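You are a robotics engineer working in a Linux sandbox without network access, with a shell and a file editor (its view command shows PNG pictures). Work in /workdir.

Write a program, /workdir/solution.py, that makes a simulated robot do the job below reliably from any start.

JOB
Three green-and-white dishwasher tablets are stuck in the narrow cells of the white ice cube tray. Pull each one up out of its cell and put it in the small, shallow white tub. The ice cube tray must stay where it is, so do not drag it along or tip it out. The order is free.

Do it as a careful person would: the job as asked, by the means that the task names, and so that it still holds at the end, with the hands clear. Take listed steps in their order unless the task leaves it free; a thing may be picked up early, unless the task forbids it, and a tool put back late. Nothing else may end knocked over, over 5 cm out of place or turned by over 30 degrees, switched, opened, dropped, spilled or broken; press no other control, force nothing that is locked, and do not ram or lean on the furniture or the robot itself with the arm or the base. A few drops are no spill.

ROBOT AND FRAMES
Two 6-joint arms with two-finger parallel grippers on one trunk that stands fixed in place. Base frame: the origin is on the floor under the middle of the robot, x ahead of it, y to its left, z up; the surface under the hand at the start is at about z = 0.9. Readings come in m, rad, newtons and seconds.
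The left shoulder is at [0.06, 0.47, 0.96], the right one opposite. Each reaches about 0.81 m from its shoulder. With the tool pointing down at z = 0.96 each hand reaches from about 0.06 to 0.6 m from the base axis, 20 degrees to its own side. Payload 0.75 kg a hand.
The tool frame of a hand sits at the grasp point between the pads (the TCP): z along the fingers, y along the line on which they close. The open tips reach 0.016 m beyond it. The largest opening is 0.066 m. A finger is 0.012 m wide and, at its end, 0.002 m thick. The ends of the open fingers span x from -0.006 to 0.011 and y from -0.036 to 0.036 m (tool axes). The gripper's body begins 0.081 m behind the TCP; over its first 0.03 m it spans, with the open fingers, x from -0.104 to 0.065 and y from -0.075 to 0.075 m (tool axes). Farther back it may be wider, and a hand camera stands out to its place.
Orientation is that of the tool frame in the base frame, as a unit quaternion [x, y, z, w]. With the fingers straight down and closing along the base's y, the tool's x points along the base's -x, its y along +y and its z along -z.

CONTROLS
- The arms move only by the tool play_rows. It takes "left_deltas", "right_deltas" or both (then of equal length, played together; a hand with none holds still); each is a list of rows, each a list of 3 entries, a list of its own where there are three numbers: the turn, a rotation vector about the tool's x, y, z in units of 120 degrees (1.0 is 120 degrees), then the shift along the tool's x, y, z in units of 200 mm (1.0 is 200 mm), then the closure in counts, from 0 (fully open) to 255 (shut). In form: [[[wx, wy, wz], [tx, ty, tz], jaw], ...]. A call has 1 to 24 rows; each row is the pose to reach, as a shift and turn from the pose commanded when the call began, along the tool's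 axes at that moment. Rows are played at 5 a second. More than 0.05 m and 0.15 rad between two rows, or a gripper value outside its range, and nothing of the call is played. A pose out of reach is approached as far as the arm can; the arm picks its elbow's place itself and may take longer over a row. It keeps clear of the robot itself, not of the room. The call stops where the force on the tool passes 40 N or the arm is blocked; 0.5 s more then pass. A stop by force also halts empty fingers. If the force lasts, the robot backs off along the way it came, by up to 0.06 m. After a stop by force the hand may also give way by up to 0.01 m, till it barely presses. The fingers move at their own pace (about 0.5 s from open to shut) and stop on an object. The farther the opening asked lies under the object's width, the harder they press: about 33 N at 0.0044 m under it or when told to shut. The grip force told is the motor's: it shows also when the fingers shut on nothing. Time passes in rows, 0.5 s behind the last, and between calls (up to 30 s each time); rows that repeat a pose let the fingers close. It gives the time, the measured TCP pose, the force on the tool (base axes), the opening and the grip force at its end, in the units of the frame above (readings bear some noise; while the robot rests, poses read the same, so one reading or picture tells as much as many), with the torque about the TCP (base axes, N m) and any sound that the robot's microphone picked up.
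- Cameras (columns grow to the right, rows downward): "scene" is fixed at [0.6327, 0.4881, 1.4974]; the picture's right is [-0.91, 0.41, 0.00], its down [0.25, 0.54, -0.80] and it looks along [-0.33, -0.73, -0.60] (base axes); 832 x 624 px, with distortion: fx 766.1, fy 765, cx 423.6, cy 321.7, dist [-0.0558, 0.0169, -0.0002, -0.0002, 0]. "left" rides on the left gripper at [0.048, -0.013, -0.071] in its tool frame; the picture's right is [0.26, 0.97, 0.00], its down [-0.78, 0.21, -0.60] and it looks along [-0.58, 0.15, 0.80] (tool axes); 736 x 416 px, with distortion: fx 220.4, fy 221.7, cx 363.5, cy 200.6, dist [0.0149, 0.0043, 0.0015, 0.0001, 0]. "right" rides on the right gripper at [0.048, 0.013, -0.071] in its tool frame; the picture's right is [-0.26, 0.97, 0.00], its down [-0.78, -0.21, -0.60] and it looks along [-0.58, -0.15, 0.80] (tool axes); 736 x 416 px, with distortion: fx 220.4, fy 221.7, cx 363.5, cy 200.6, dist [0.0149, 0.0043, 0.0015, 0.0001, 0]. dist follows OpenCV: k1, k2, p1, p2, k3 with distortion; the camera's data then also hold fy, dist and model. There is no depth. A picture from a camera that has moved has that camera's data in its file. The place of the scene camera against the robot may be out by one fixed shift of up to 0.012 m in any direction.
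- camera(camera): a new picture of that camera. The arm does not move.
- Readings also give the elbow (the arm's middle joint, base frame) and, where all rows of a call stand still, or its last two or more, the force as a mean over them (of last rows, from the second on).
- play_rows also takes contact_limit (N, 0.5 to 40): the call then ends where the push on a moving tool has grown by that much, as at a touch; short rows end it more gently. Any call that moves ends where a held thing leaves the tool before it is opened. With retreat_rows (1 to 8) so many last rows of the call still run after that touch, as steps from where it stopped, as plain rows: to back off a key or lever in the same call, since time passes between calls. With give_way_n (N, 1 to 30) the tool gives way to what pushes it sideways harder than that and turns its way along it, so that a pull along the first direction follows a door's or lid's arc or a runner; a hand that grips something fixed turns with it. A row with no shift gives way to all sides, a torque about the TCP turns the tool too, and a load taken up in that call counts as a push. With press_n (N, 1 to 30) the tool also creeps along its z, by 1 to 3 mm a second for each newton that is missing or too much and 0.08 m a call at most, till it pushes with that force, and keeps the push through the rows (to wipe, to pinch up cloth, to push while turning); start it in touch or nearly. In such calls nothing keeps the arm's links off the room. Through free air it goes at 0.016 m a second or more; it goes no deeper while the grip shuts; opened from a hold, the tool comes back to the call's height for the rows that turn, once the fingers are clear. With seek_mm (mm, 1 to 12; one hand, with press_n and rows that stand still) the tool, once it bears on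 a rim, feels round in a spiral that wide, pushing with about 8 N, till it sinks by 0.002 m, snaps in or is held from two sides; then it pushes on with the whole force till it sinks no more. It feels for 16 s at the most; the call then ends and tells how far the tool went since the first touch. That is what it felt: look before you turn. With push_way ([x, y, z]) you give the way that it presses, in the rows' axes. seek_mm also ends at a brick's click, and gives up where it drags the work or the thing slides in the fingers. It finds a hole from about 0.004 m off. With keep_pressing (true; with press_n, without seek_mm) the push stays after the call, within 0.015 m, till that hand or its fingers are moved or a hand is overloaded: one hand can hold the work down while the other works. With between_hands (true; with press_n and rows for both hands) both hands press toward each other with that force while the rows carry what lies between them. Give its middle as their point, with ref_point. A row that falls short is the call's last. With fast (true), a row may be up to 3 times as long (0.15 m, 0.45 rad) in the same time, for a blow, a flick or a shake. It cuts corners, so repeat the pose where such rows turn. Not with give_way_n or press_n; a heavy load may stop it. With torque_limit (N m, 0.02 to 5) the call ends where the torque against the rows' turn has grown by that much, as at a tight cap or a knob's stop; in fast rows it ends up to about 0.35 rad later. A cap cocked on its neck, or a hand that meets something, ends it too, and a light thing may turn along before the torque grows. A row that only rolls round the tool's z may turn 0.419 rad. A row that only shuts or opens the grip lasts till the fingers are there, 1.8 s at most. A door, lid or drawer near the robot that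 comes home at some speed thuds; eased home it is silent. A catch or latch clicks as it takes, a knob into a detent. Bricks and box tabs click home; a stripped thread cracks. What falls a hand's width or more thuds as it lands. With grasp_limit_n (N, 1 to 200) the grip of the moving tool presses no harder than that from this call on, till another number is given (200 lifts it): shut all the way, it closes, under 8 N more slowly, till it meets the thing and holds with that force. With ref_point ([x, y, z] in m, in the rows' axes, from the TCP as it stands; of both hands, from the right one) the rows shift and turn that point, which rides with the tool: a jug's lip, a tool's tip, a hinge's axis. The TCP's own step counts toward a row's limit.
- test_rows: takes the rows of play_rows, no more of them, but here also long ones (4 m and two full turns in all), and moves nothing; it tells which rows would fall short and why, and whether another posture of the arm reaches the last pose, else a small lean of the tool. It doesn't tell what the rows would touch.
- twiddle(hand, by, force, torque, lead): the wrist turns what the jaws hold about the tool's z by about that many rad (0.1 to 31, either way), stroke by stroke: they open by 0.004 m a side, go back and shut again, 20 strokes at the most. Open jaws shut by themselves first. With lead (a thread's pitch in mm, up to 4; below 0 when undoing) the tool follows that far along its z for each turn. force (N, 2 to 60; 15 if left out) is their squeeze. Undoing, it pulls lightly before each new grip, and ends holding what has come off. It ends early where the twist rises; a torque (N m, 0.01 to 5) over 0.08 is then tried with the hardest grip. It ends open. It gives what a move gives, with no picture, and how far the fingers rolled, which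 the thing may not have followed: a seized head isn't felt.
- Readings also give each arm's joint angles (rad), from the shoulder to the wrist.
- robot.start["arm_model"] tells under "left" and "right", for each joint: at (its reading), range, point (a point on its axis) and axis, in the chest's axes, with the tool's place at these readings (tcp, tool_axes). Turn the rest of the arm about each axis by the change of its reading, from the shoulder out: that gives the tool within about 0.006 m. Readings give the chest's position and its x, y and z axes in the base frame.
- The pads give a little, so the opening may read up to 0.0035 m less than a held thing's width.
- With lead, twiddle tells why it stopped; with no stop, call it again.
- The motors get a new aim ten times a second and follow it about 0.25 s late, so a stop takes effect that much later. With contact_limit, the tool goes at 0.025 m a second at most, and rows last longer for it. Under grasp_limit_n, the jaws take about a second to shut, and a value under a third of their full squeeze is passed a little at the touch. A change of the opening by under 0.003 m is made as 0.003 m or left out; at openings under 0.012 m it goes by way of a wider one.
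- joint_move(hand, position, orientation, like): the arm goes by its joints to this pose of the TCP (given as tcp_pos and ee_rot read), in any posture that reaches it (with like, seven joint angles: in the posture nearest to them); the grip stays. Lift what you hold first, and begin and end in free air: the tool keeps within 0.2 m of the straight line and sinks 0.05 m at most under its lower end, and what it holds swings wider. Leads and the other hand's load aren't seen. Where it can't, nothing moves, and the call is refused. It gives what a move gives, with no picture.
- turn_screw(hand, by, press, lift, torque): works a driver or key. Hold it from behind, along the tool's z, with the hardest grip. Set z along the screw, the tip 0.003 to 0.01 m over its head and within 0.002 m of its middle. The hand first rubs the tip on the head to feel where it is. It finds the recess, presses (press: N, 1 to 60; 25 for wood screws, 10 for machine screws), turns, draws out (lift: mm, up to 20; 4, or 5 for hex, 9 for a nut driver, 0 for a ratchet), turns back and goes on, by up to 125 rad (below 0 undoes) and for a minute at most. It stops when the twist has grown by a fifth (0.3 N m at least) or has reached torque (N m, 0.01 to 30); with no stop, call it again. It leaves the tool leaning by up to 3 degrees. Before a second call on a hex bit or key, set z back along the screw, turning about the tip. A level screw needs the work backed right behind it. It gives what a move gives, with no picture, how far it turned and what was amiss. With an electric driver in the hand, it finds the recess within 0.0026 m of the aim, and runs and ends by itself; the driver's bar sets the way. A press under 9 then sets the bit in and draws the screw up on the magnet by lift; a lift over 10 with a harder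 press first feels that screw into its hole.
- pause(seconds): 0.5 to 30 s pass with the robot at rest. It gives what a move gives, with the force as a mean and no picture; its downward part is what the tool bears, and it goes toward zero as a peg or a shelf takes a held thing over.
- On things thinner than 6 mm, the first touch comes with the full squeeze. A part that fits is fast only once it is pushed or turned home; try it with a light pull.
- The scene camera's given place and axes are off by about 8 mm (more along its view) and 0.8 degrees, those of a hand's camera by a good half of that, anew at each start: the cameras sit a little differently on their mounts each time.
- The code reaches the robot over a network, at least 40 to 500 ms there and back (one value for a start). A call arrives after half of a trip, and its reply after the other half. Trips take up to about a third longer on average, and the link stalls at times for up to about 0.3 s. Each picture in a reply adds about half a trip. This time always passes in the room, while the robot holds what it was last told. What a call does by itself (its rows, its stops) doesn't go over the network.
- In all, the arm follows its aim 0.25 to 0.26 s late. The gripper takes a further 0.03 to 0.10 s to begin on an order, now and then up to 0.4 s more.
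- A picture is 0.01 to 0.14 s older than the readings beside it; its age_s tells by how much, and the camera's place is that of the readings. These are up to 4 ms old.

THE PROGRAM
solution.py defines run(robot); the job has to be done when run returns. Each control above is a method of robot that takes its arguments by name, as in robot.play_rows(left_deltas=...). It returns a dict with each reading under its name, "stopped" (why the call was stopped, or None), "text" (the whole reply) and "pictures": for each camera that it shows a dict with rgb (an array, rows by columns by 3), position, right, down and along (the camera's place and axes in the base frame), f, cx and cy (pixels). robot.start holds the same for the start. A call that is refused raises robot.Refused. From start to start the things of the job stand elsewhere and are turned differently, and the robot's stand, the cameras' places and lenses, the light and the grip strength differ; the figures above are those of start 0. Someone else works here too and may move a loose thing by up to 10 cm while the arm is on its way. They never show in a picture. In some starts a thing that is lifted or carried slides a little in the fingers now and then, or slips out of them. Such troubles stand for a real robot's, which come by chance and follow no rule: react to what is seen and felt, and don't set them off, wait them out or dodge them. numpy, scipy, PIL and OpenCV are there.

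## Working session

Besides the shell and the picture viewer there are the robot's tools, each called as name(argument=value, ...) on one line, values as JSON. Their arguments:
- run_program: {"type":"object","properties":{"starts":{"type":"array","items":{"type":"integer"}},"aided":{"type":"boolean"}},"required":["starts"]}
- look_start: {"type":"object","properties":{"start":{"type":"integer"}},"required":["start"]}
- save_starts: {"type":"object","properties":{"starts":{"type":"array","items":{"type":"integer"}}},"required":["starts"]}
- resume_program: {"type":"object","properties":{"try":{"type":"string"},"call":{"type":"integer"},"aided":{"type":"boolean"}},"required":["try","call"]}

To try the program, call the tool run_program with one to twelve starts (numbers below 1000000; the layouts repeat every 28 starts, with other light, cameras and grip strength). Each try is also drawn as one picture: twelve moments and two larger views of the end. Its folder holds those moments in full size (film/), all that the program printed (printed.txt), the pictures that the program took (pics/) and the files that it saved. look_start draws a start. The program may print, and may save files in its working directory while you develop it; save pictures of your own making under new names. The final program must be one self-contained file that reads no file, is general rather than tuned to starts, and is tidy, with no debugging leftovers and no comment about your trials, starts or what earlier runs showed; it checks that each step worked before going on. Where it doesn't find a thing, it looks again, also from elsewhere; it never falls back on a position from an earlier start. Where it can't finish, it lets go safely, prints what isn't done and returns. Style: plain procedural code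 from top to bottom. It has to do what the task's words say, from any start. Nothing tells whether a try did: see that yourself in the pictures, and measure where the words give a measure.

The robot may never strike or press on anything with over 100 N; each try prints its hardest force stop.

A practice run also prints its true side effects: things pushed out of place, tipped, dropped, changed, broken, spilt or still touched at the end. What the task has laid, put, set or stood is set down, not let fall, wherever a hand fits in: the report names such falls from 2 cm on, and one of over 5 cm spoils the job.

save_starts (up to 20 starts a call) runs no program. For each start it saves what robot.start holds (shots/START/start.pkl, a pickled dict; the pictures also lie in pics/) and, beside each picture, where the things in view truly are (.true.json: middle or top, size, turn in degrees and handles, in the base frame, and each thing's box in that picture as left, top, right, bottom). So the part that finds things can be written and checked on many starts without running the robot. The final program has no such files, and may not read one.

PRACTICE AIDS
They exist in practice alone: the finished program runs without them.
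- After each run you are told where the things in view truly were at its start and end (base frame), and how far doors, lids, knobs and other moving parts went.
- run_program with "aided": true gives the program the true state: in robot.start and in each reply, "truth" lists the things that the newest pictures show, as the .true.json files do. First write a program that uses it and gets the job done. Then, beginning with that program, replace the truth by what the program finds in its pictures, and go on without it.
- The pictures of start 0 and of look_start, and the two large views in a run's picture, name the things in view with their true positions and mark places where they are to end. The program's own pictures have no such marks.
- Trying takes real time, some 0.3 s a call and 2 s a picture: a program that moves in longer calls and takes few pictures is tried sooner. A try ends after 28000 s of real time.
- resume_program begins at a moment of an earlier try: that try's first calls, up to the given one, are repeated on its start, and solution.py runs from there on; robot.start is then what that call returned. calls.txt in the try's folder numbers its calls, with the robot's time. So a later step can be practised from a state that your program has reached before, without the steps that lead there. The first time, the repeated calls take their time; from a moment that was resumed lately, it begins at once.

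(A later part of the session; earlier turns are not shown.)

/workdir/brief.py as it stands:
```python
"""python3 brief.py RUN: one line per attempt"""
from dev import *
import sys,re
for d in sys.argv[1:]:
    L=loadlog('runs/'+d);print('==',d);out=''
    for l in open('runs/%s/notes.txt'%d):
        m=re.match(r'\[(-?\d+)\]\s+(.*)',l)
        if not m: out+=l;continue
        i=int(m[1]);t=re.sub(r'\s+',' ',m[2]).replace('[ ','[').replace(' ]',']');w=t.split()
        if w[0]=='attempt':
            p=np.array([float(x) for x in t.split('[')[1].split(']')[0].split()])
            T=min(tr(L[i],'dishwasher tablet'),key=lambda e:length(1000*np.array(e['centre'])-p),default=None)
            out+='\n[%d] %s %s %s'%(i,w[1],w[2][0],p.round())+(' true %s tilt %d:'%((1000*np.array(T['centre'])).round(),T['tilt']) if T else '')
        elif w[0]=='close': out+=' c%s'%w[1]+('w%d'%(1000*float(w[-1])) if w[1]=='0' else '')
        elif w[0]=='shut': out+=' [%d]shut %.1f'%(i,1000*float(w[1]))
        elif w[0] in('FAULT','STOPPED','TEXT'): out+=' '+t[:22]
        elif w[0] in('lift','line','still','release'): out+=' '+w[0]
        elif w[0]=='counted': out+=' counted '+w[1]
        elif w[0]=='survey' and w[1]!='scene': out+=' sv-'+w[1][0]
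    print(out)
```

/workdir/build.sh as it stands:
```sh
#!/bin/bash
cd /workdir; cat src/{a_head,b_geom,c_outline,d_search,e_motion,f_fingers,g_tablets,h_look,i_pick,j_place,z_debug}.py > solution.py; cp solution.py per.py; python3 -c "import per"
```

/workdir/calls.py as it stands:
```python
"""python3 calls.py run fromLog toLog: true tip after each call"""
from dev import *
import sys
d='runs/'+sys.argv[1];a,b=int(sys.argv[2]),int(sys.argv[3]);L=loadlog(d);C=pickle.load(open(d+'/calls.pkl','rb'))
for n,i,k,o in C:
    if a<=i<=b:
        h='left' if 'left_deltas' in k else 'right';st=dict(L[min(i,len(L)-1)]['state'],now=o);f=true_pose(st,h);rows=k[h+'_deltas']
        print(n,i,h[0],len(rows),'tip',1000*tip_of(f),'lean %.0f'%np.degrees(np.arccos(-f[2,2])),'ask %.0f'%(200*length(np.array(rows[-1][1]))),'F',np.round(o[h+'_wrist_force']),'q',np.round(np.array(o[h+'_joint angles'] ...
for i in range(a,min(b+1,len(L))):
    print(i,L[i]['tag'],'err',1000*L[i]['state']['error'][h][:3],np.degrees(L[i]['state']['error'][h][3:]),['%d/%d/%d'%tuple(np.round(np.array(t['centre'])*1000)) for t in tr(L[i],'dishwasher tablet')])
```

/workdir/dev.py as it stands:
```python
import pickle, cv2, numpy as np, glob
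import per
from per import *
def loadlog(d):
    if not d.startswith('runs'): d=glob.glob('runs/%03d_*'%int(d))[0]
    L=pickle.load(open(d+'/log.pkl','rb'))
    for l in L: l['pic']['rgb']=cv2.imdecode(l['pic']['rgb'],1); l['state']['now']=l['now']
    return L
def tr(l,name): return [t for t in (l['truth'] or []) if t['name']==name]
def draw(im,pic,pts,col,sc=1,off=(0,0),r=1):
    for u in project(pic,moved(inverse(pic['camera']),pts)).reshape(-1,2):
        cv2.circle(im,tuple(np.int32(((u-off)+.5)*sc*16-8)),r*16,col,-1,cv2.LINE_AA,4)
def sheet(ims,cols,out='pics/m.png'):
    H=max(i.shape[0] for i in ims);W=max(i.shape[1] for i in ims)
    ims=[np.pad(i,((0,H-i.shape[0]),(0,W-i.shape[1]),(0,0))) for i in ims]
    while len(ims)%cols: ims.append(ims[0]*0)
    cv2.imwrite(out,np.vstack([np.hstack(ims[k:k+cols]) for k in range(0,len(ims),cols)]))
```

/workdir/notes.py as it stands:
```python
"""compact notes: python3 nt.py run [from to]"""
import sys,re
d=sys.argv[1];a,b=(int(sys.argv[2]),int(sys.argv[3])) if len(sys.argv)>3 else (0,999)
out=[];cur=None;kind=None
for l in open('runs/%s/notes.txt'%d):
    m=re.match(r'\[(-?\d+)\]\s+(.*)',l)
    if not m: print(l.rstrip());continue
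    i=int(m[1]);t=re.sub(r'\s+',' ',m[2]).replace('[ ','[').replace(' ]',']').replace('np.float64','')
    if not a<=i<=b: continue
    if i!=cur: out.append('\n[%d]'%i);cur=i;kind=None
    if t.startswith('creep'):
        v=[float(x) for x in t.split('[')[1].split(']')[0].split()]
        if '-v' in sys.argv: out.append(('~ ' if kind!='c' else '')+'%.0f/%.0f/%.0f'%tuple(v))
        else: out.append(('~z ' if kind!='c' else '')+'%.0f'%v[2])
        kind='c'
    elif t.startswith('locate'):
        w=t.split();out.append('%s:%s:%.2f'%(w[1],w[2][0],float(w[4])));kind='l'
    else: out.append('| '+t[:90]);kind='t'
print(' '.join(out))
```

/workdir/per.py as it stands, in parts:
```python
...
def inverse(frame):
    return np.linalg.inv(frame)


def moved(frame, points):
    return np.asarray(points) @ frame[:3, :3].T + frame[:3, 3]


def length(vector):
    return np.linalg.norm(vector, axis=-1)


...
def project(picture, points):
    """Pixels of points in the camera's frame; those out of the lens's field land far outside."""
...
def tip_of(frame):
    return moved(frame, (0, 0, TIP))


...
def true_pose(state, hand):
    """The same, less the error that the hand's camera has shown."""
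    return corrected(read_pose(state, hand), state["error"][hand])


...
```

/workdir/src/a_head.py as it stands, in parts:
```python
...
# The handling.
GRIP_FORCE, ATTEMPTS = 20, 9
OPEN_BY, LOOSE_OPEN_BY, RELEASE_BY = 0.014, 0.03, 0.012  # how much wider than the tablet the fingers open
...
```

```bash
cd /workdir && python3 calls.py 020_start405 18 19 | cut -c1-200 | head -24; python3 calls.py 020_start407 19 20 | cut -c1-200 | head -16; ls runs/020_start405 runs/020_start405/film; sed -n 108,116p runs/020_start405/calls.txt | cut -c1-200
```

```text
98 18 r 3 tip [ 288.9 -132.7  933.2] lean 2 ask 0 F [0. 1. 9.] q [ 976.  253. 1611. 1260.] w14.1 span 460 
99 18 r 1 tip [ 288.9 -132.7  933.2] lean 2 ask 3 F [0. 1. 3.] q [ 976.  253. 1611. 1260.] w14.1 span 460 
100 18 r 1 tip [ 286.8 -135.8  933.2] lean 0 ask 3 F [-7. -9. -4.] q [ 976.  253. 1611. 1279.] w14.1 span 461 
101 18 r 1 tip [ 287.8 -133.9  938.4] lean 1 ask 4 F [ -8. -10.  -4.] q [ 976.  253. 1593. 1295.] w14.1 span 464 
102 18 r 1 tip [ 288.5 -133.1  941.4] lean 1 ask 3 F [ -8. -11.  -3.] q [ 976.  253. 1583. 1304.] w14.1 span 466 
103 18 r 1 tip [ 288.3 -133.3  943.2] lean 1 ask 3 F [ -7. -10.  -4.] q [ 976.  253. 1576. 1312.] w14.1 span 467 
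104 18 r 1 tip [ 287.9 -133.8  943.5] lean 0 ask 3 F [-5. -8. -4.] q [ 976.  253. 1574. 1318.] w14.1 span 467 
105 18 r 1 tip [ 288.2 -133.7  946.9] lean 0 ask 3 F [ -5. -10.  -5.] q [ 976.  253. 1562. 1332.] w14.1 span 470 
106 18 r 1 tip [ 287.8 -132.8  949.3] lean 0 ask 2 F [-6. -9. -5.] q [ 977.  253. 1555. 1340.] w14.1 span 472 
108 19 r 1 tip [ 286.9 -133.1  951.8] lean 0 ask 3 F [-5. -8. -5.] q [ 979.  253. 1546. 1356.] w14.1 span 473 
109 19 r 1 tip [ 287.4 -132.5  955.4] lean 0 ask 3 F [-7. -9. -6.] q [ 979.  253. 1534. 1368.] w14.1 span 475 
110 19 r 1 tip [ 287.6 -132.2  958. ] lean 0 ask 3 F [-6. -9. -4.] q [ 979.  253. 1525. 1379.] w14.1 span 477 
111 19 r 1 tip [ 287.2 -132.9  960.2] lean 1 ask 3 F [-5. -8. -6.] q [ 979.  253. 1517. 1393.] w14.1 span 479 
112 19 r 1 tip [ 287.7 -132.6  964.7] lean 1 ask 3 F [ -6. -10.  -5.] q [ 979.  253. 1503. 1408.] w14.1 span 481 
113 19 r 3 tip [ 287.8 -132.3  986.6] lean 1 ask 27 F [-3. -5. -6.] q [ 979.  253. 1429. 1496.] w14.1 span 494 
114 19 r 19 tip [ 505.8  -46.1 1008.4] lean 29 ask 228 F [-8. -8. -6.] q [ 768.  653.  796. 1201.] w0.0 span 579 stopped in row 19 (right hand): the held thing left the tool; the commanded pose is now
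115 19 r 3 tip [ 506.6  -46.5 1006.8] lean 29 ask 0 F [12. 11.  7.] q [ 768.  653.  801. 1194.] w12.0 span 578 
116 19 r 1 tip [ 506.4  -46.6 1007.2] lean 29 ask 3 F [-10. -10.  -8.] q [ 768.  653.  799. 1197.] w12.0 span 579 
117 19 r 1 tip [ 506.6  -46.5 1013.5] lean 29 ask 3 F [-12. -12.  -8.] q [ 768.  653.  780. 1213.] w12.0 span 580 
118 19 r 1 tip [ 506.5  -46.3 1017.8] lean 29 ask 3 F [-14. -12.  -9.] q [ 768.  653.  766. 1223.] w12.0 span 581 
119 19 r 1 tip [ 506.3  -46.3 1018.8] lean 30 ask 1 F [-1. -1. -0.] q [ 768.  653.  764. 1223.] w12.0 span 581 
120 19 r 1 tip [ 506.8  -46.2 1019.7] lean 30 ask 9 F [7. 7. 1.] q [ 768.  653.  763. 1223.] w12.0 span 582 
121 19 r 1 tip [ 506.5  -45.9 1019.5] lean 30 ask 9 F [21. 20.  7.] q [ 768.  651.  768. 1218.] w12.0 span 581 
122 19 r 1 tip [ 505.6  -46.7 1027.1] lean 30 ask 9 F [15. 15.  3.] q [ 768.  637.  768. 1220.] w12.0 span 581 
111 19 l 3 tip [388.7  90.2 933.4] lean 1 ask 0 F [ 5. -6.  4.] q [ 808.  616. 1021. 1552.] w14.3 span 555 
112 19 l 1 tip [388.2  90.8 933.4] lean 1 ask 3 F [-5.  4. -4.] q [ 806.  616. 1021. 1555.] w14.3 span 555 
113 19 l 1 tip [388.  92. 935.] lean 1 ask 3 F [-14.  15.  -7.] q [ 806.  616. 1016. 1566.] w14.3 span 556 
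114 19 l 1 tip [388.5  91.5 938.7] lean 1 ask 3 F [-14.  14.  -6.] q [ 806.  616. 1004. 1574.] w14.3 span 557 
115 19 l 1 tip [389.   91.1 941.9] lean 1 ask 3 F [-16.  16.  -8.] q [ 806.  616.  991. 1585.] w14.3 span 558 
116 19 l 1 tip [390.   90.4 946.3] lean 1 ask 3 F [-17.  17.  -7.] q [ 806.  618.  976. 1597.] w14.3 span 560 
117 19 l 1 tip [389.8  91.5 948.6] lean 1 ask 3 F [-8.  9. -4.] q [ 806.  618.  969. 1607.] w14.3 span 561 
119 20 l 1 tip [389.5  91.9 949.3] lean 1 ask 3 F [-14.  12.  -9.] q [ 805.  618.  967. 1611.] w14.3 span 562 
120 20 l 1 tip [389.8  91.8 952.8] lean 1 ask 3 F [-13.  14.  -8.] q [ 805.  618.  953. 1623.] w14.3 span 563 
121 20 l 1 tip [390.1  91.5 955.2] lean 1 ask 3 F [-15.  15.  -8.] q [ 805.  618.  946. 1630.] w14.3 span 564 
122 20 l 1 tip [389.7  92.1 957.1] lean 1 ask 3 F [-13.  14.  -9.] q [ 805.  618.  941. 1639.] w14.3 span 564 
123 20 l 1 tip [389.8  91.8 960.7] lean 1 ask 3 F [-14.  14.  -9.] q [ 805.  618.  927. 1649.] w14.3 span 566 
124 20 l 1 tip [390.7  91.2 966.2] lean 1 ask 3 F [-12.  13.  -8.] q [ 805.  618.  908. 1663.] w14.3 span 568 
125 20 l 3 tip [389.7  92.  995.6] lean 0 ask 26 F [-19.  19. -11.] q [ 805.  620.  808. 1756.] w14.3 span 578 
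126 20 l 12 tip [432.8  45.  998.9] lean 16 ask 141 F [-16.  17. -11.] q [ 831.  642.  771. 1489.] w0.0 span 581 stopped in row 6 (left hand): the held thing left the tool; the commanded pose is now t
127 20 l 3 tip [433.3  43.8 997.9] lean 16 ask 0 F [ 3. -5.  2.] q [ 831.  642.  777. 1480.] w12.1 span 580 
runs/020_start405:
calls.pkl
calls.txt
film
film.png
log.pkl
notes.txt
pics
printed.txt
solution.py

runs/020_start405/film:
00_0s.png
01_14s.png
02_36s.png
03_48s.png
04_61s.png
05_82s.png
06_100s.png
07_120s.png
08_142s.png
09_161s.png
10_192s.png
11_216s.png
108 101.3 s play_rows
109 102.1 s play_rows
110 102.8 s play_rows
111 103.6 s play_rows
112 104.3 s play_rows
113 105.5 s play_rows
114 110.6 s play_rows
115 111.9 s play_rows
116 112.7 s play_rows
```

View /workdir/runs/020_start405/film.png

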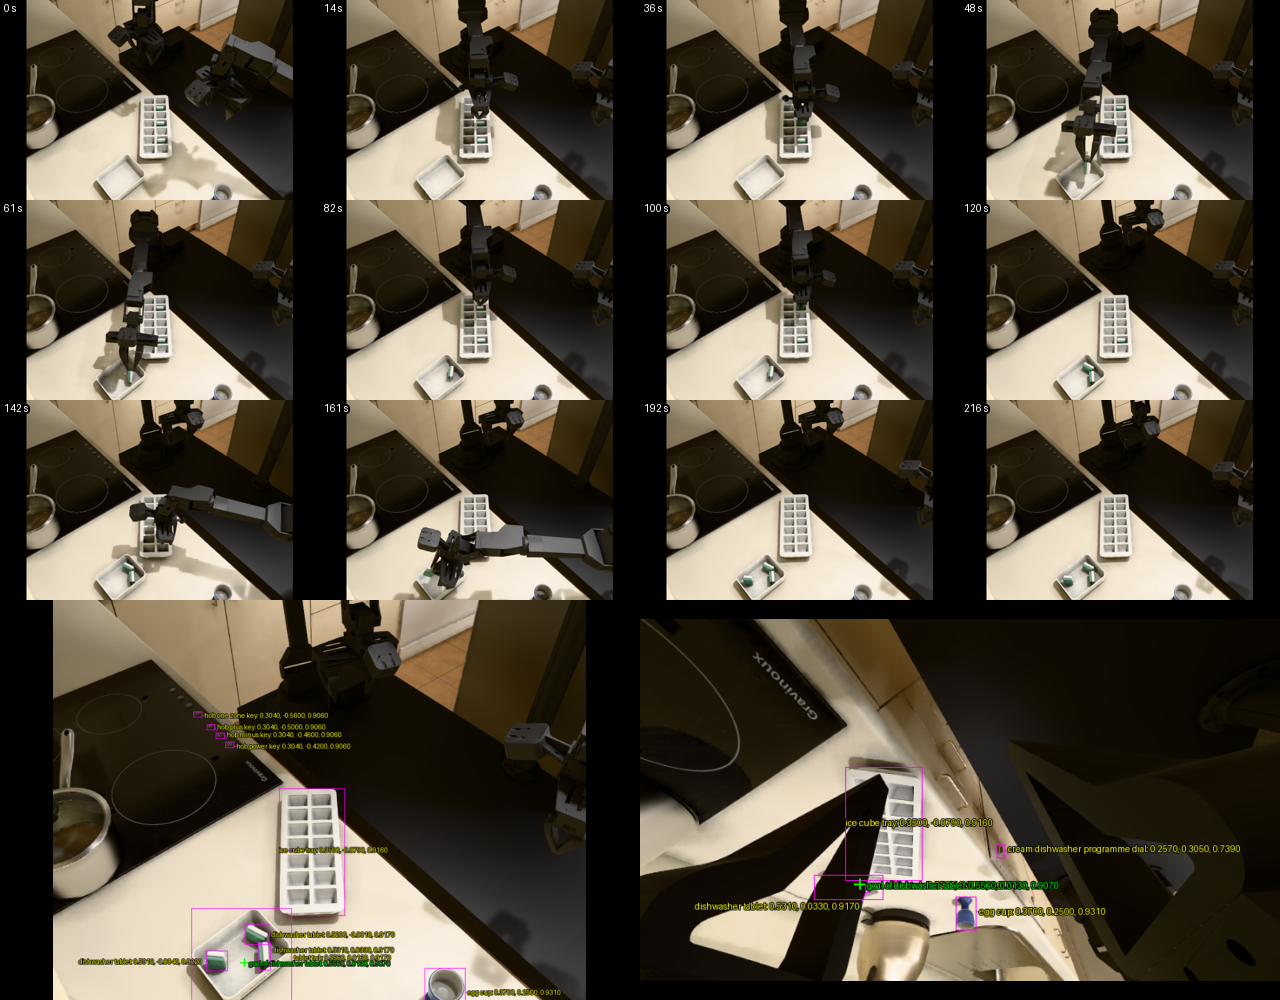

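```bash
cd /workdir && sed -i 's/^GRIP_FORCE, ATTEMPTS = 20, 9/GRIP_FORCE, ATTEMPTS = 45, 9/' src/a_head.py && ./build.sh && grep -h "shut" runs/020_start40[0-7]/notes.txt | head -24 | tr '\n' ';'
```

```text
[5] shut 0.0142 17.1;[19] shut 0.0142 17.6;[31] shut 0.0142 17.5;[6] shut 0.014 16.7;[18] shut 0.014 18.7;[35] shut 0.014 16.6;[5] shut 0.0142 18;[19] shut 0.0254 18;[34] shut 0.0142 18;[5] shut 0.014 17.6;[17] shut 0.0143 18.8;[29] shut 0.014 17.4;[5] shut 0.0142 18.7;[20] shut 0.0142 19.1;[33] shut 0.0142 17.4;[5] shut 0.0143 18.5;[17] shut 0.0141 18.4;[24] shut 0.0141 18.5;[6] shut 0.0141 20.1;[18] shut 0.014 20;[30] shut 0.0141 20.1;[5] shut 0.0143 18.2;[18] shut 0.0143 18.6;[24] shut 0.0254 18.9;
```

run_program(starts=[405,407], aided=true)

```text
start 405: the program ran to its end; ended at 402 s after 439 calls; force stops 1, the hardest at 40 N; side effects: none; picture: runs/021_start405/film.png
truly, at the start (base frame, m): dishwasher tablet middle [0.384, -0.004, 0.922], turned -115.0 degrees; tablet tub middle [0.556, 0.013, 0.917], turned -178.0 degrees; dishwasher tablet middle [0.341, -0.061, 0.922], turned -115.0 degrees; dishwasher tablet middle [0.298, -0.116, 0.922], turned -120.0 degrees; ice cube tray middle [0.352, -0.076, 0.916], turned -128.0 degrees; egg cup middle [0.37, 0.25, 0.931], turned -90.0 degrees; hob power key middle [0.304, -0.42, 0.906], slid to -0.0 (shut 0.0, open 0.002); hob minus key middle [0.304, -0.46, 0.906], slid to -0.0 (shut 0.0, open 0.002); hob plus key middle [0.304, -0.5, 0.906], slid to -0.0 (shut 0.0, open 0.002); kettle lid middle [0.628, 0.284, 1.078], turned -104.0 degrees; kettle middle [0.63, 0.294, 1.039], turned -104.0 degrees; kettle switch middle [0.64, 0.166, 0.938], turned to -0.0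 degrees (shut 0.0, open 14.0); hob one zone key middle [0.304, -0.56, 0.906], slid to -0.0 (shut 0.0, open 0.002); cream dishwasher programme dial middle [0.257, 0.305, 0.739], turned to 90.0 degrees (shut 0.0, open 135.0); saucepan lid middle [0.685, -0.335, 1.021], turned -115.0 degrees; kettle base middle [0.628, 0.284, 0.911], turned -104.0 degrees
truly, at the end (base frame, m): dishwasher tablet middle [0.543, 0.005, 0.917], turned -135.0 degrees; tablet tub middle [0.559, 0.01, 0.917], turned -178.0 degrees; dishwasher tablet middle [0.52, 0.011, 0.917], turned -135.0 degrees; dishwasher tablet middle [0.585, 0.007, 0.922], turned 145.0 degrees; ice cube tray middle [0.349, -0.08, 0.916], turned -127.0 degrees; egg cup middle [0.37, 0.25, 0.931], turned -90.0 degrees; hob power key middle [0.304, -0.42, 0.906], slid to -0.0 (shut 0.0, open 0.002); hob minus key middle [0.304, -0.46, 0.906], slid to -0.0 (shut 0.0, open 0.002); cream dishwasher programme dial middle [0.257, 0.305, 0.739], turned to 90.0 degrees (shut 0.0, open 135.0); hob plus key middle [0.304, -0.5, 0.906], slid to -0.0 (shut 0.0, open 0.002); hob one zone key middle [0.304, -0.56, 0.906], slid to -0.0 (shut 0.0, open 0.002)
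truly, parts that move: hob power key slides from 0 (shut) to 2 (open) mm: -0 at the start, -0 to -0 on the way, -0 at the end; hob minus key slides from 0 (shut) to 2 (open) mm: -0 at the start, -0 to -0 on the way, -0 at the end; hob plus key slides from 0 (shut) to 2 (open) mm: -0 at the start, -0 to -0 on the way, -0 at the end; kettle switch turns from 0 (shut) to 14 (open) degrees: -0 at the start, -0 to -0 on the way, -0 at the end; hob one zone key slides from 0 (shut) to 2 (open) mm: -0 at the start, -0 to -0 on the way, -0 at the end; cream dishwasher programme dial turns from 0 (shut) to 135 (open) degrees: 90 at the start, 90 to 90 on the way, 90 at the end; top narrow drawer slides from 0 (shut) to 400 (open) mm: 0 at the start, 0 to 0 on the way, 0 at the end; second narrow drawer slides from 0 (shut) to 400 (open) mm: 0 at the start, 0 to 0 on the way, 0 at the end
All three tablets are in the tub.
pics 61 attempts 5 stops 2 cpu 36

start 407: the program ran to its end; ended at 344 s after 247 calls; force stops 1, the hardest at 40 N; side effects: none; picture: runs/021_start407/film.png
truly, at the start (base frame, m): dishwasher tablet middle [0.384, -0.062, 0.922], turned 59.0 degrees; tablet tub middle [0.539, -0.079, 0.917], turned 86.0 degrees; dishwasher tablet middle [0.39, 0.008, 0.922], turned 58.0 degrees; dishwasher tablet middle [0.397, 0.078, 0.922], turned 56.0 degrees; ice cube tray middle [0.373, 0.015, 0.916], turned 85.0 degrees; egg cup middle [0.37, 0.2, 0.931], turned -90.0 degrees; kettle lid middle [0.628, 0.234, 1.078], turned -104.0 degrees; kettle middle [0.631, 0.244, 1.039], turned -104.0 degrees; kettle switch middle [0.64, 0.116, 0.938], turned to -0.0 degrees (shut 0.0, open 14.0); cream dishwasher programme dial middle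 [0.257, 0.255, 0.739], turned to 90.0 degrees (shut 0.0, open 135.0); hob power key middle [0.304, -0.47, 0.906], slid to -0.0 (shut 0.0, open 0.002); kettle base middle [0.628, 0.234, 0.911], turned -104.0 degrees; top narrow drawer middle [0.487, -0.084, 0.739], slid to 0.0 (shut 0.0, open 0.4)
truly, at the end (base frame, m): dishwasher tablet middle [0.556, -0.104, 0.922], turned 134.0 degrees; tablet tub middle [0.539, -0.079, 0.917], turned 86.0 degrees; dishwasher tablet middle [0.514, -0.074, 0.917], turned 128.0 degrees; dishwasher tablet middle [0.524, -0.041, 0.917], turned 127.0 degrees; ice cube tray middle [0.372, 0.025, 0.916], turned 84.0 degrees; egg cup middle [0.37, 0.2, 0.931], turned -90.0 degrees; hob power key middle [0.304, -0.47, 0.906], slid to -0.0 (shut 0.0, open 0.002); hob minus key middle [0.304, -0.51, 0.906], slid to -0.0 (shut 0.0, open 0.002); cream dishwasher programme dial middle [0.257, 0.255, 0.739], turned to 90.0 degrees (shut 0.0, open 135.0); hob plus key middle [0.304, -0.55, 0.906], slid to -0.0 (shut 0.0, open 0.002)
truly, parts that move: kettle switch turns from 0 (shut) to 14 (open) degrees: -0 at the start, -0 to -0 on the way, -0 at the end; cream dishwasher programme dial turns from 0 (shut) to 135 (open) degrees: 90 at the start, 90 to 90 on the way, 90 at the end; hob power key slides from 0 (shut) to 2 (open) mm: -0 at the start, -0 to -0 on the way, -0 at the end; top narrow drawer slides from 0 (shut) to 400 (open) mm: 0 at the start, 0 to 0 on the way, 0 at the end; hob minus key slides from 0 (shut) to 2 (open) mm: -0 at the start, -0 to -0 on the way, -0 at the end; hob plus key slides from 0 (shut) to 2 (open) mm: -0 at the start, -0 to -0 on the way, -0 at the end; second narrow drawer slides from 0 (shut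) to 400 (open) mm: 0 at the start, 0 to 0 on the way, 0 at the end
All three tablets are in the tub.
pics 40 attempts 3 stops 1 cpu 20
```

```bash
cd /workdir && python3 brief.py 021_start405 021_start407; grep -n "STOPPED\|TEXT" runs/021_start40[57]/notes.txt | cut -c1-160; grep -h shut runs/021*/notes.txt | tr '\n' ';'; python3 notes.py 021_start405 17 50 | cut -c1-260
```

```text
== 021_start405

[0] 0 r [335. -79. 922.] true [341. -61. 922.] tilt 90: c0w15 c1 c2 c3 [5]shut 13.8 lift release line still counted 1
[13] 1 r [ 292. -134.  922.] true [ 298. -117.  922.] tilt 90: c0w15 c1 c2 c3 [17]shut 13.9 lift release line still counted 2
[25] 2 l [377. -24. 922.] true [383.  -6. 922.] tilt 90: c0w15 c1 c2 c3 [30]shut 13.8 lift STOPPED call 198 stopp
[32] 3 l [463.  40. 913.] true [468.  58. 913.] tilt 90: c0w36 c1 c2 [35]shut 35.1 release line release line release line release STOPPED call 351 stopp
[48] 4 r [ 475. -129.  913.] true [ 481. -111.  913.] tilt 90: c0w15 c1 c2 c3 c4 [53]shut 13.9 release line still counted 3
== 021_start407

[0] 0 r [375. -48. 922.] true [384. -62. 922.] tilt 90: c0w15 c1 c2 c3 [5]shut 13.9 lift release line still counted 1
[13] 1 l [389.  98. 922.] true [397.  85. 922.] tilt 90: c0w15 c1 c2 c3 c4 [19]shut 13.9 lift release line still STOPPED call 167 stopp counted 2
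[27] 2 l [381.  29. 922.] true [389.  15. 922.] tilt 90: c0w15 c1 c2 c3 [31]shut 13.9 lift release line still counted 3
runs/021_start405/notes.txt:233:[31] STOPPED call 198 stopped in row 9 (left hand): the held thing left the tool; the commanded pose is now the measured one
runs/021_start405/notes.txt:411:[47] STOPPED call 351 stopped in row 1 (left hand): the force on the tool passed its limit at 40 N (the readings are from after 
runs/021_start407/notes.txt:202:[25] STOPPED call 167 stopped in row 1 (left hand): the force on the tool passed its limit at 40 N (the readings are from after 
[5] shut 0.0138 32.5;[17] shut 0.0139 32.9;[30] shut 0.0138 32.4;[35] shut 0.0351 32.9;[53] shut 0.0139 33.2;[5] shut 0.0139 33.1;[19] shut 0.0139 32.8;[31] shut 0.0139 33.1;
[17] tray:r:0.94 | close 3 [-0.2 1.1 0.2] 1.79 0.015 | shut 0.0139 32.9 ~z -16 -16 -15 -11 -9 -6 -4 1 
[18] | lift [-1.7 -0.6 17.4] 0.934 [-0.9 -1.4 0.7] ~z -16 -15 -12 -8 -5 -2 0 
[19] tub:s:0.96 
[20] tub:r:0.75 tub:r:0.75 tub:r:0.75 | release 39 [7. 12.5 25.9 9.8] 
[21] tub:s:0.94 
[22] tub:r:0.61 tub:r:0.61 tub:r:0.61 | line [-1.7 -0.1 43.9] 1.41 ~z 12 12 4 4 -0 32 28 25 25 22 18 14 10 9 9 5 1 1 
[23] tub:s:0.87 | still [0.2 -0. 0.1] ~z -12 -13 -12 -8 -5 -0 | slack 0 | slack 0 | slack 0 | slack -16 
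[24] tub:r:0.91 | counted 2 2 
[25] tray:s:1.11 tub:s:1.05 | survey scene [True, True] 1 2 | attempt 2 left [377. -24.2 922.] [(0.83), 0.82] | mount left 0.926 
[26] tray:l:0.98 
[27] tray:l:0.98 | close 0 [0.7 5.1 64.7] 0.844 0.015 | slack 2 | slack 0 | slack -3 | slack -10 
[28] tray:l:0.89 | close 1 [0.6 1.4 37.1] 0.768 0.015 ~z -0 24 24 22 19 18 19 17 8 6 5 3 -2 
[29] tray:l:0.83 | close 2 [-0.1 -0.1 11.6] 0.603 0.015 ~z 12 6 5 2 -1 
[30] tray:l:0.82 | close 3 [2. -0.6 -1.3] 0.971 0.015 | shut 0.0138 32.4 ~z -16 -13 -11 -8 -6 -0 
[31] | lift [-0.5 -0.7 15.8] 0.852 [-2.7 -2.5 0.2] ~z -16 -13 -9 -7 1 | slack 0 | slack -2 | slack -5 | STOPPED call 198 stopped in row 9 (left hand): the held thing left the tool; the commanded ~z -12 -12 -12 -3 1 
[32] tray:s:1.11 tub:s:1.05 | survey scene [True, True] 1 2 | attempt 3 left [462.8 40.5 913.] [(2.25), (1.11)] 
[33] tray:l:0.42 tub:l:0.68 | close 0 [-1.5 3.4 96.1] 1.61 0.036 
[34] tray:l:0.41 tub:l:0.44 | close 1 [0.4 1.7 27.2] 1.63 0.036 ~z 27 25 25 25 26 20 18 12 10 9 4 3 -0 
[35] tray:l:0.37 tub:l:0.41 | close 2 [0.6 -0.4 -0.1] 1.98 0.036 | shut 0.0351 32.9 ~z -16 -16 -15 -10 -4 -4 -2 -0 | slack 4 | slack 0 | slack -3 | slack -12 
[36] tub:s:0.82 
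[37] tub:l:0.62 tub:l:0.67 tub:l:0.67 | release 36 [7. 16.3 -6.4 7.6] 
[38] tub:s:0.70 tub:s:0.70 tub:s:0.70 
[39] tub:l:0.49 tub:l:0.49 tub:l:0.49 | line [-2.4 2.1 60.4] 1.37 ~z 28 26 21 20 19 20 16 11 8 -1 31 28 28 27 27 26 26 26 26 | slack 2 | slack 2 | slack 2 | slack -10 
[40] tub:s:0.85 
[41] tub:l:0.72 tub:l:0.73 tub:l:0.73 | release 36 [7. 16.4 -15.2 7.6] 
[42] tub:s:0.75 tub:s:0.75 tub:s:0.75 
[43] tub:l:0.55 tub:l:0.55 tub:l:0.55 | line [-6.3 0.7 62.7] 2.06 ~z 31 33 29 23 22 20 17 10 10 8 2 2 -0 32 30 27 27 26 26 26 26 25 25 | slack 0 | slack -2 | slack -4 | slack -5 
[44] tub:s:0.84 
[45] tub:l:0.66 tub:l:0.66 tub:l:0.66 | release 36 [7. 16.3 -15.5 7.6] 
[46] tub:s:0.72 tub:s:0.72 tub:s:0.72 
[47] tub:l:0.51 tub:l:0.51 tub:l:0.51 | line [-4.7 3.7 64.7] 1.35 ~z 33 34 26 26 22 21 20 11 10 6 2 -4 28 28 28 28 27 27 27 26 | release 42 [7. 22. 54.2 10.8] ~z 51 49 45 36 33 32 25 24 23 18 10 10 8 7 4 -0 -12 -12 -13 -10 -6 -4 -1 -0 | slack -2 | slack -3 | S
[48] tray:s:1.10 tub:s:1.06 | survey scene [True, True] 1 2 | attempt 4 right [475.3 -128.8 913.] [0.72, (1.73)] 
[49] tray:r:0.92 tub:r:0.72 | close 0 [-1.2 1.5 97.2] 2.64 0.015 | slack 2 | slack 2 | slack 2 | slack -3 | slack -24 
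[50] tray:r:0.43 tub:r:0.63 | close 1 [-1.9 0.4 62.3] 1.71 0.015 ~z -0 33 31 26 26 23 19 17 17 12 7 6 5 2 -2
```

```bash
cd /workdir && sed -i 's/^GRIP_FORCE, ATTEMPTS = 45, 9/GRIP_FORCE, ATTEMPTS = 20, 9/' src/a_head.py && ./build.sh && cat dev.py | head -40 && cat > carry.py <<'EOF'
"""heights of the carried tablet at the looks, true against believed"""
from dev import *
import sys,glob
rows={}
for d in sorted(sum([glob.glob('runs/%s*'%a) for a in sys.argv[1:]],[])):
    L=loadlog(d)
    for i,l in enumerate(L):
        if l['tag'] in('sight_tub','<listcomp>') and l['cam']!='scene':
            st=dict(l['state'],now=l['now']);h=l['cam'];held=st.get('held')
            if held is None: continue
            f=true_pose(st,h)@held
            T=max(tr(l,'dishwasher tablet'),key=lambda e:e['centre'][2],default=None)
            if T is None or T['centre'][2]<0.935: continue
            first=L[i-2]['tag'] not in('sight_tub','<listcomp>')
            tub=tr(l,'tablet tub')
            dd=length((np.array(T['centre'])-tub[0]['centre'])[:2]) if tub else np.nan
            rows.setdefault(first,[]).append((T['centre'][2],f[2,3]-T['centre'][2],dd,tip_of(true_pose(st,h))[2]))
for k,v in rows.items():
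    v=1000*np.array(v);print('first look' if k else 'later',len(v))
    for j,n in enumerate(['true centre z','believed-true','dist to tub','tip believed']): print('  ',n,np.nanpercentile(v[:,j],[0,5,25,50,75,95,100]))
EOF
python3 carry.py 016 017 020
```

```text
import pickle, cv2, numpy as np, glob
import per
from per import *
def loadlog(d):
    if not d.startswith('runs'): d=glob.glob('runs/%03d_*'%int(d))[0]
    L=pickle.load(open(d+'/log.pkl','rb'))
    for l in L: l['pic']['rgb']=cv2.imdecode(l['pic']['rgb'],1); l['state']['now']=l['now']
    return L
def tr(l,name): return [t for t in (l['truth'] or []) if t['name']==name]
def draw(im,pic,pts,col,sc=1,off=(0,0),r=1):
    for u in project(pic,moved(inverse(pic['camera']),pts)).reshape(-1,2):
        cv2.circle(im,tuple(np.int32(((u-off)+.5)*sc*16-8)),r*16,col,-1,cv2.LINE_AA,4)
def sheet(ims,cols,out='pics/m.png'):
    H=max(i.shape[0] for i in ims);W=max(i.shape[1] for i in ims)
    ims=[np.pad(i,((0,H-i.shape[0]),(0,W-i.shape[1]),(0,0))) for i in ims]
    while len(ims)%cols: ims.append(ims[0]*0)
    cv2.imwrite(out,np.vstack([np.hstack(ims[k:k+cols]) for k in range(0,len(ims),cols)]))
first look 92
   true centre z [ 977.   983.   989.   995.  1000.2 1007.  1012. ]
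   believed-true [-3.9 -2.9  0.4  2.3  4.   7.3 12.2]
   dist to tub [48.8 52.8 55.1 57.1 60.1 65.1 67.5]
   tip believed [ 991.9  997.7 1001.7 1007.6 1014.  1019.5 1024.4]
later 100
   true centre z [ 964.   968.   973.   975.5  981.   999.1 1020. ]
   believed-true [-3.6 -0.4  1.1  2.4  4.2  8.4 13.2]
   dist to tub [ 3.  10.6 19.6 25.  29.  39.  54.2]
   tip believed [ 979.   982.9  985.8  988.7  994.  1009.3 1028.5]
```

```bash
cd /workdir && python3 calls.py 020_start406 13 14 | cut -c1-150 | head -22; python3 calls.py 020_start407 42 42 | cut -c1-150 | head -16;  python3 calls.py 020_start407 34 34 | cut -c1-150 | head -6
```

```text
62 13 r 3 tip [586.  -67.5 942.4] lean 32 ask 0 F [-21. -16.  -7.] q [651. 763. 829. 977.] w26.0 span 575 
63 13 r 1 tip [585.4 -67.7 943.1] lean 32 ask 3 F [-20. -16.  -7.] q [651. 763. 826. 984.] w26.0 span 576 
64 13 r 1 tip [585.9 -67.4 948.9] lean 32 ask 3 F [-23. -17.  -7.] q [651. 763. 810. 998.] w26.0 span 577 
65 13 r 1 tip [586.  -67.6 950.1] lean 32 ask 3 F [-22. -16.  -8.] q [ 651.  763.  805. 1005.] w26.0 span 578 
66 13 r 1 tip [585.7 -67.6 952.6] lean 32 ask 3 F [-21. -16.  -8.] q [ 651.  763.  796. 1014.] w26.0 span 578 
67 13 r 1 tip [586.5 -67.3 957.2] lean 32 ask 2 F [-9. -8. -2.] q [ 651.  763.  784. 1021.] w26.0 span 580 
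68 13 r 4 tip [586.4 -67.7 997.3] lean 33 ask 35 F [-26. -20. -10.] q [ 651.  766.  648. 1140.] w26.0 span 591 
69 13 r 1 tip [585.9 -67.8 998.3] lean 33 ask 10 F [7. 6. 3.] q [ 651.  768.  642. 1147.] w26.0 span 591 
70 13 r 1 tip [ 586.5  -67.1 1001. ] lean 33 ask 10 F [19. 14.  6.] q [ 651.  766.  635. 1148.] w26.0 span 591 
71 13 r 1 tip [ 586.2  -67.5 1000.9] lean 33 ask 10 F [26. 20.  6.] q [ 651.  766.  635. 1150.] w26.0 span 592 
72 13 r 1 tip [ 585.3  -68.  1005.8] lean 33 ask 10 F [ 3.  2. -8.] q [ 651.  761.  632. 1154.] w26.0 span 591 
73 13 r 5 tip [ 582.5  -69.  1020.4] lean 34 ask 66 F [-1. -0.  4.] q [ 651.  730.  646. 1152.] w62.0 span 591 stopped in row 2 (right hand): the forc
75 14 r 1 tip [ 583.1  -69.3 1022.2] lean 34 ask 10 F [-4. -3. -2.] q [ 651.  733.  635. 1157.] w66.0 span 591 
76 14 r 1 tip [ 583.   -69.5 1022.6] lean 34 ask 10 F [-4. -3. -5.] q [ 651.  733.  635. 1159.] w66.0 span 591 
77 14 r 1 tip [ 583.4  -69.2 1022.3] lean 34 ask 10 F [ 9.  7. -3.] q [ 651.  733.  637. 1155.] w66.0 span 591 
78 14 r 1 tip [ 581.4  -69.8 1037.8] lean 36 ask 10 F [-26. -19. -12.] q [ 651.  712.  630. 1161.] w66.0 span 591 stopped in row 1 (right hand): the f
79 14 r 13 tip [ 132.3 -216.8 1083.5] lean 1 ask 470 F [ 5. 14.  7.] q [1307. -307. 1745. 1681.] w66.0 span 433 
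13 deliver err [-2.1 -4.7 -4.9] [-0.6  0.8  0. ] ['276/-156/922', '344/-150/922', '604/-55/922']
14 survey err [-2.1 -4.7 -4.8] [-1.1  0.5  0. ] ['276/-156/922', '344/-150/922', '604/-55/922']
283 42 l 3 tip [541.2 -54.4 930.5] lean 50 ask 0 F [ 6. -5.  5.] q [785. 876. 808. 623.] w26.0 span 577 
284 42 l 1 tip [540.5 -54.3 929.6] lean 49 ask 3 F [-13.  14.  -2.] q [785. 878. 808. 628.] w26.0 span 578 
285 42 l 1 tip [539.7 -53.8 928.8] lean 49 ask 3 F [-14.  13.  -4.] q [785. 878. 806. 634.] w26.0 span 577 
286 42 l 1 tip [540.  -54.5 933.5] lean 49 ask 3 F [-22.  21.  -5.] q [785. 878. 791. 649.] w26.0 span 579 
287 42 l 1 tip [540.  -54.7 935.7] lean 49 ask 3 F [-22.  21.  -4.] q [785. 878. 782. 658.] w26.0 span 580 
288 42 l 1 tip [540.9 -55.7 942.6] lean 49 ask 3 F [-24.  23.  -4.] q [785. 880. 759. 674.] w26.0 span 582 
289 42 l 5 tip [540.1 -55.2 985.2] lean 49 ask 49 F [-21.  21.  -8.] q [785. 883. 604. 833.] w26.0 span 593 
290 42 l 1 tip [540.3 -55.2 997.9] lean 49 ask 7 F [-26.  25.  -8.] q [785. 885. 564. 862.] w26.0 span 595 
291 42 l 1 tip [540.8 -55.8 997.5] lean 50 ask 11 F [ 15. -16.   6.] q [785. 885. 567. 855.] w26.0 span 595 
292 42 l 1 tip [542.1 -54.5 996.4] lean 50 ask 11 F [ 22. -21.   3.] q [785. 883. 572. 850.] w26.0 span 595 
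293 42 l 1 tip [ 541.6  -54.1 1003.5] lean 50 ask 11 F [-18.  18.  -7.] q [785. 874. 572. 852.] w26.0 span 595 stopped in row 1 (left hand): the force
294 42 l 6 tip [526.9 -42.9 996.4] lean 46 ask 84 F [-24.  22.  -6.] q [785. 826. 648. 906.] w60.1 span 590 stopped in row 3 (left hand): the force on
42 deliver err [-17.6   4.6   1.4] [ 3.7 -6.3  0. ] ['556/-102/922', '524/-39/922', '552/-70/917']
222 34 l 1 tip [ 445.2   42.2 1012.5] lean 15 ask 9 F [ 5. -6.  1.] q [ 833.  756.  569. 1571.] w66.0 span 595 
223 34 l 1 tip [ 445.6   42.5 1010.8] lean 15 ask 9 F [ 14. -15.  10.] q [ 833.  749.  586. 1559.] w66.0 span 594 stopped in row 1 (left hand): the fo
224 34 l 6 tip [447.2  40.9 951.6] lean 14 ask 51 F [ 20. -21.   6.] q [ 834.  745.  791. 1382.] w45.3 span 579 
34 sight_tablet err [-18.2   6.4  11.2] [ 2.7 -3.   0. ] ['556/-102/922', '529/-47/922', '461/28/913']
```

```bash
cd /workdir && python3 notes.py 020_start401 26 30 -v | cut -c1-400; python3 calls.py 020_start401 28 30 | cut -c1-130 | head -24; python3 notes.py 020_start404 34 41 | cut -c1-300
```

```text
[26] tray:s:1.11 tub:s:1.05 | survey scene [True, True] 1 2 | attempt 2 right [423.9 7.7 922.] [(0.89), (0.99)] 
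[27] tray:r:1.03 | close 0 [-7.8 -1.9 71.] 3.33 0.015 
[28] tray:r:0.62 tray:r:0.77 tray:r:0.77 | close 1 [2.9 -1.4 23.9] 0.713 0.015 ~ -0/-0/-0 3/-1/12 2/-1/5 2/-1/4 -1/-0/-3 
[29] tray:r:0.32 tray:r:0.47 tray:r:0.58 | slack 5 | slack 5 | slack 5 | slack -14 
[30] tray:s:1.12 tub:s:1.05 | survey scene [True, True] 1 2 | attempt 3 left [424. 7.8 922.] [(1.25), (1.19)] | mount left 0.926
166 28 r 5 tip [431.6   7.2 966.1] lean 25 ask 40 F [6. 8. 6.] q [1058.  750.  745. 1419.] w31.1 span 583 
168 29 r 1 tip [431.    7.2 952.8] lean 25 ask 3 F [-2. -4. -0.] q [1059.  750.  770. 1401.] w28.0 span 581 
169 29 r 1 tip [430.6   7.5 951.7] lean 25 ask 3 F [ 7. 12.  6.] q [1061.  750.  771. 1398.] w28.0 span 581 
170 29 r 1 tip [428.    8.  945.1] lean 25 ask 3 F [ 6. 11.  4.] q [1065.  750.  792. 1384.] w28.0 span 579 
172 30 r 5 tip [426.9   6.6 999.2] lean 25 ask 47 F [-14. -26.  -9.] q [1066.  777.  564. 1567.] w28.0 span 595 
173 30 r 1 tip [427.2   7.9 999.9] lean 25 ask 9 F [ 8. 17.  8.] q [1066.  782.  552. 1569.] w28.0 span 596 
174 30 r 1 tip [ 426.6    7.4 1005.4] lean 25 ask 9 F [ 2.  4. -1.] q [1066.  782.  536. 1581.] w28.0 span 597 
175 30 r 1 tip [ 427.     7.9 1001.5] lean 25 ask 9 F [ 6. 11. -3.] q [1066.  782.  548. 1573.] w28.0 span 597 
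176 30 r 1 tip [ 426.2    6.9 1011.9] lean 26 ask 9 F [14. 25.  5.] q [1066.  763.  550. 1573.] w28.0 span 596 
177 30 r 11 tip [ 128.2 -219.5 1096. ] lean 2 ask 376 F [ 3. 12.  7.] q [1363. -360. 1742. 1691.] w66.1 span 434 
28 sight_tablet err [11.3 -2.7 -0.5] [-1.6  0.   0. ] ['546/11/917', '507/32/917', '413/7/922']
29 sight_tablet err [11.3 -2.7 -6.6] [-1.9  0.2  0. ] ['546/11/917', '507/32/917', '413/7/922']
30 survey err [11.3 -2.7 -6.6] [-1.9  0.2  0. ] ['546/11/917', '507/32/917', '413/7/922']

[34] | lift [-0.7 2.5 15.6] 1 [0.1 -0. 0.2] ~z -16 -16 -9 -8 -3 -2 -0 | slack 4 | slack 4 | slack -12 
[35] tub:s:0.75 tub:s:0.75 tub:s:0.75 
[36] tub:r:0.71 tub:r:0.71 tub:r:0.71 | release 45 [7. 9.7 1.4 9.5] 
[37] tub:s:0.71 tub:s:0.71 tub:s:0.71 
[38] tub:r:0.52 tub:r:0.52 tub:r:0.52 | line [-3.8 0.4 53.7] 1.77 ~z 22 23 18 14 13 12 7 6 0 32 31 27 21 18 15 15 13 8 4 4 2 -2 
[39] tub:s:0.77 tub:s:0.77 tub:s:0.77 | still [-1.6 -1.3 0.] ~z -12 -13 -12 -11 -8 -7 -2 -1 -0 | slack 0 | slack 0 | slack -12 
[40] tub:r:0.82 | counted 3 3 
[41] tray:s:1.10 tub:s:0.90 | survey scene [True, True] 0 3
```

```bash
cd /workdir && cat > ends.py <<'EOF'
"""python3 ends.py RUNPREFIX...: the tub and the tray in the last film frame of each run"""
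import sys,glob,cv2,numpy as np
from dev import *
ims=[]
for d in sorted(sum([glob.glob('runs/%s*'%a) for a in sys.argv[1:]],[])):
    L=loadlog(d);l=[x for x in L if x['cam']=='scene'][-1];p=l['pic']
    u=project(p,moved(inverse(p['camera']),l['state']['tub'][:3,3][None]))[0].astype(int)
    im=np.pad(p['rgb'],((100,100),(100,100),(0,0)))[u[1]+30:u[1]+170,u[0]+20:u[0]+180,::-1]
    im=cv2.resize(im,None,fx=2,fy=2,interpolation=cv2.INTER_CUBIC);cv2.putText(im,d.split('start')[1],(4,18),0,.6,(0,0,255),2);ims.append(im)
sheet(ims,4)
EOF
python3 ends.py 020
```

```text
(no output)
```

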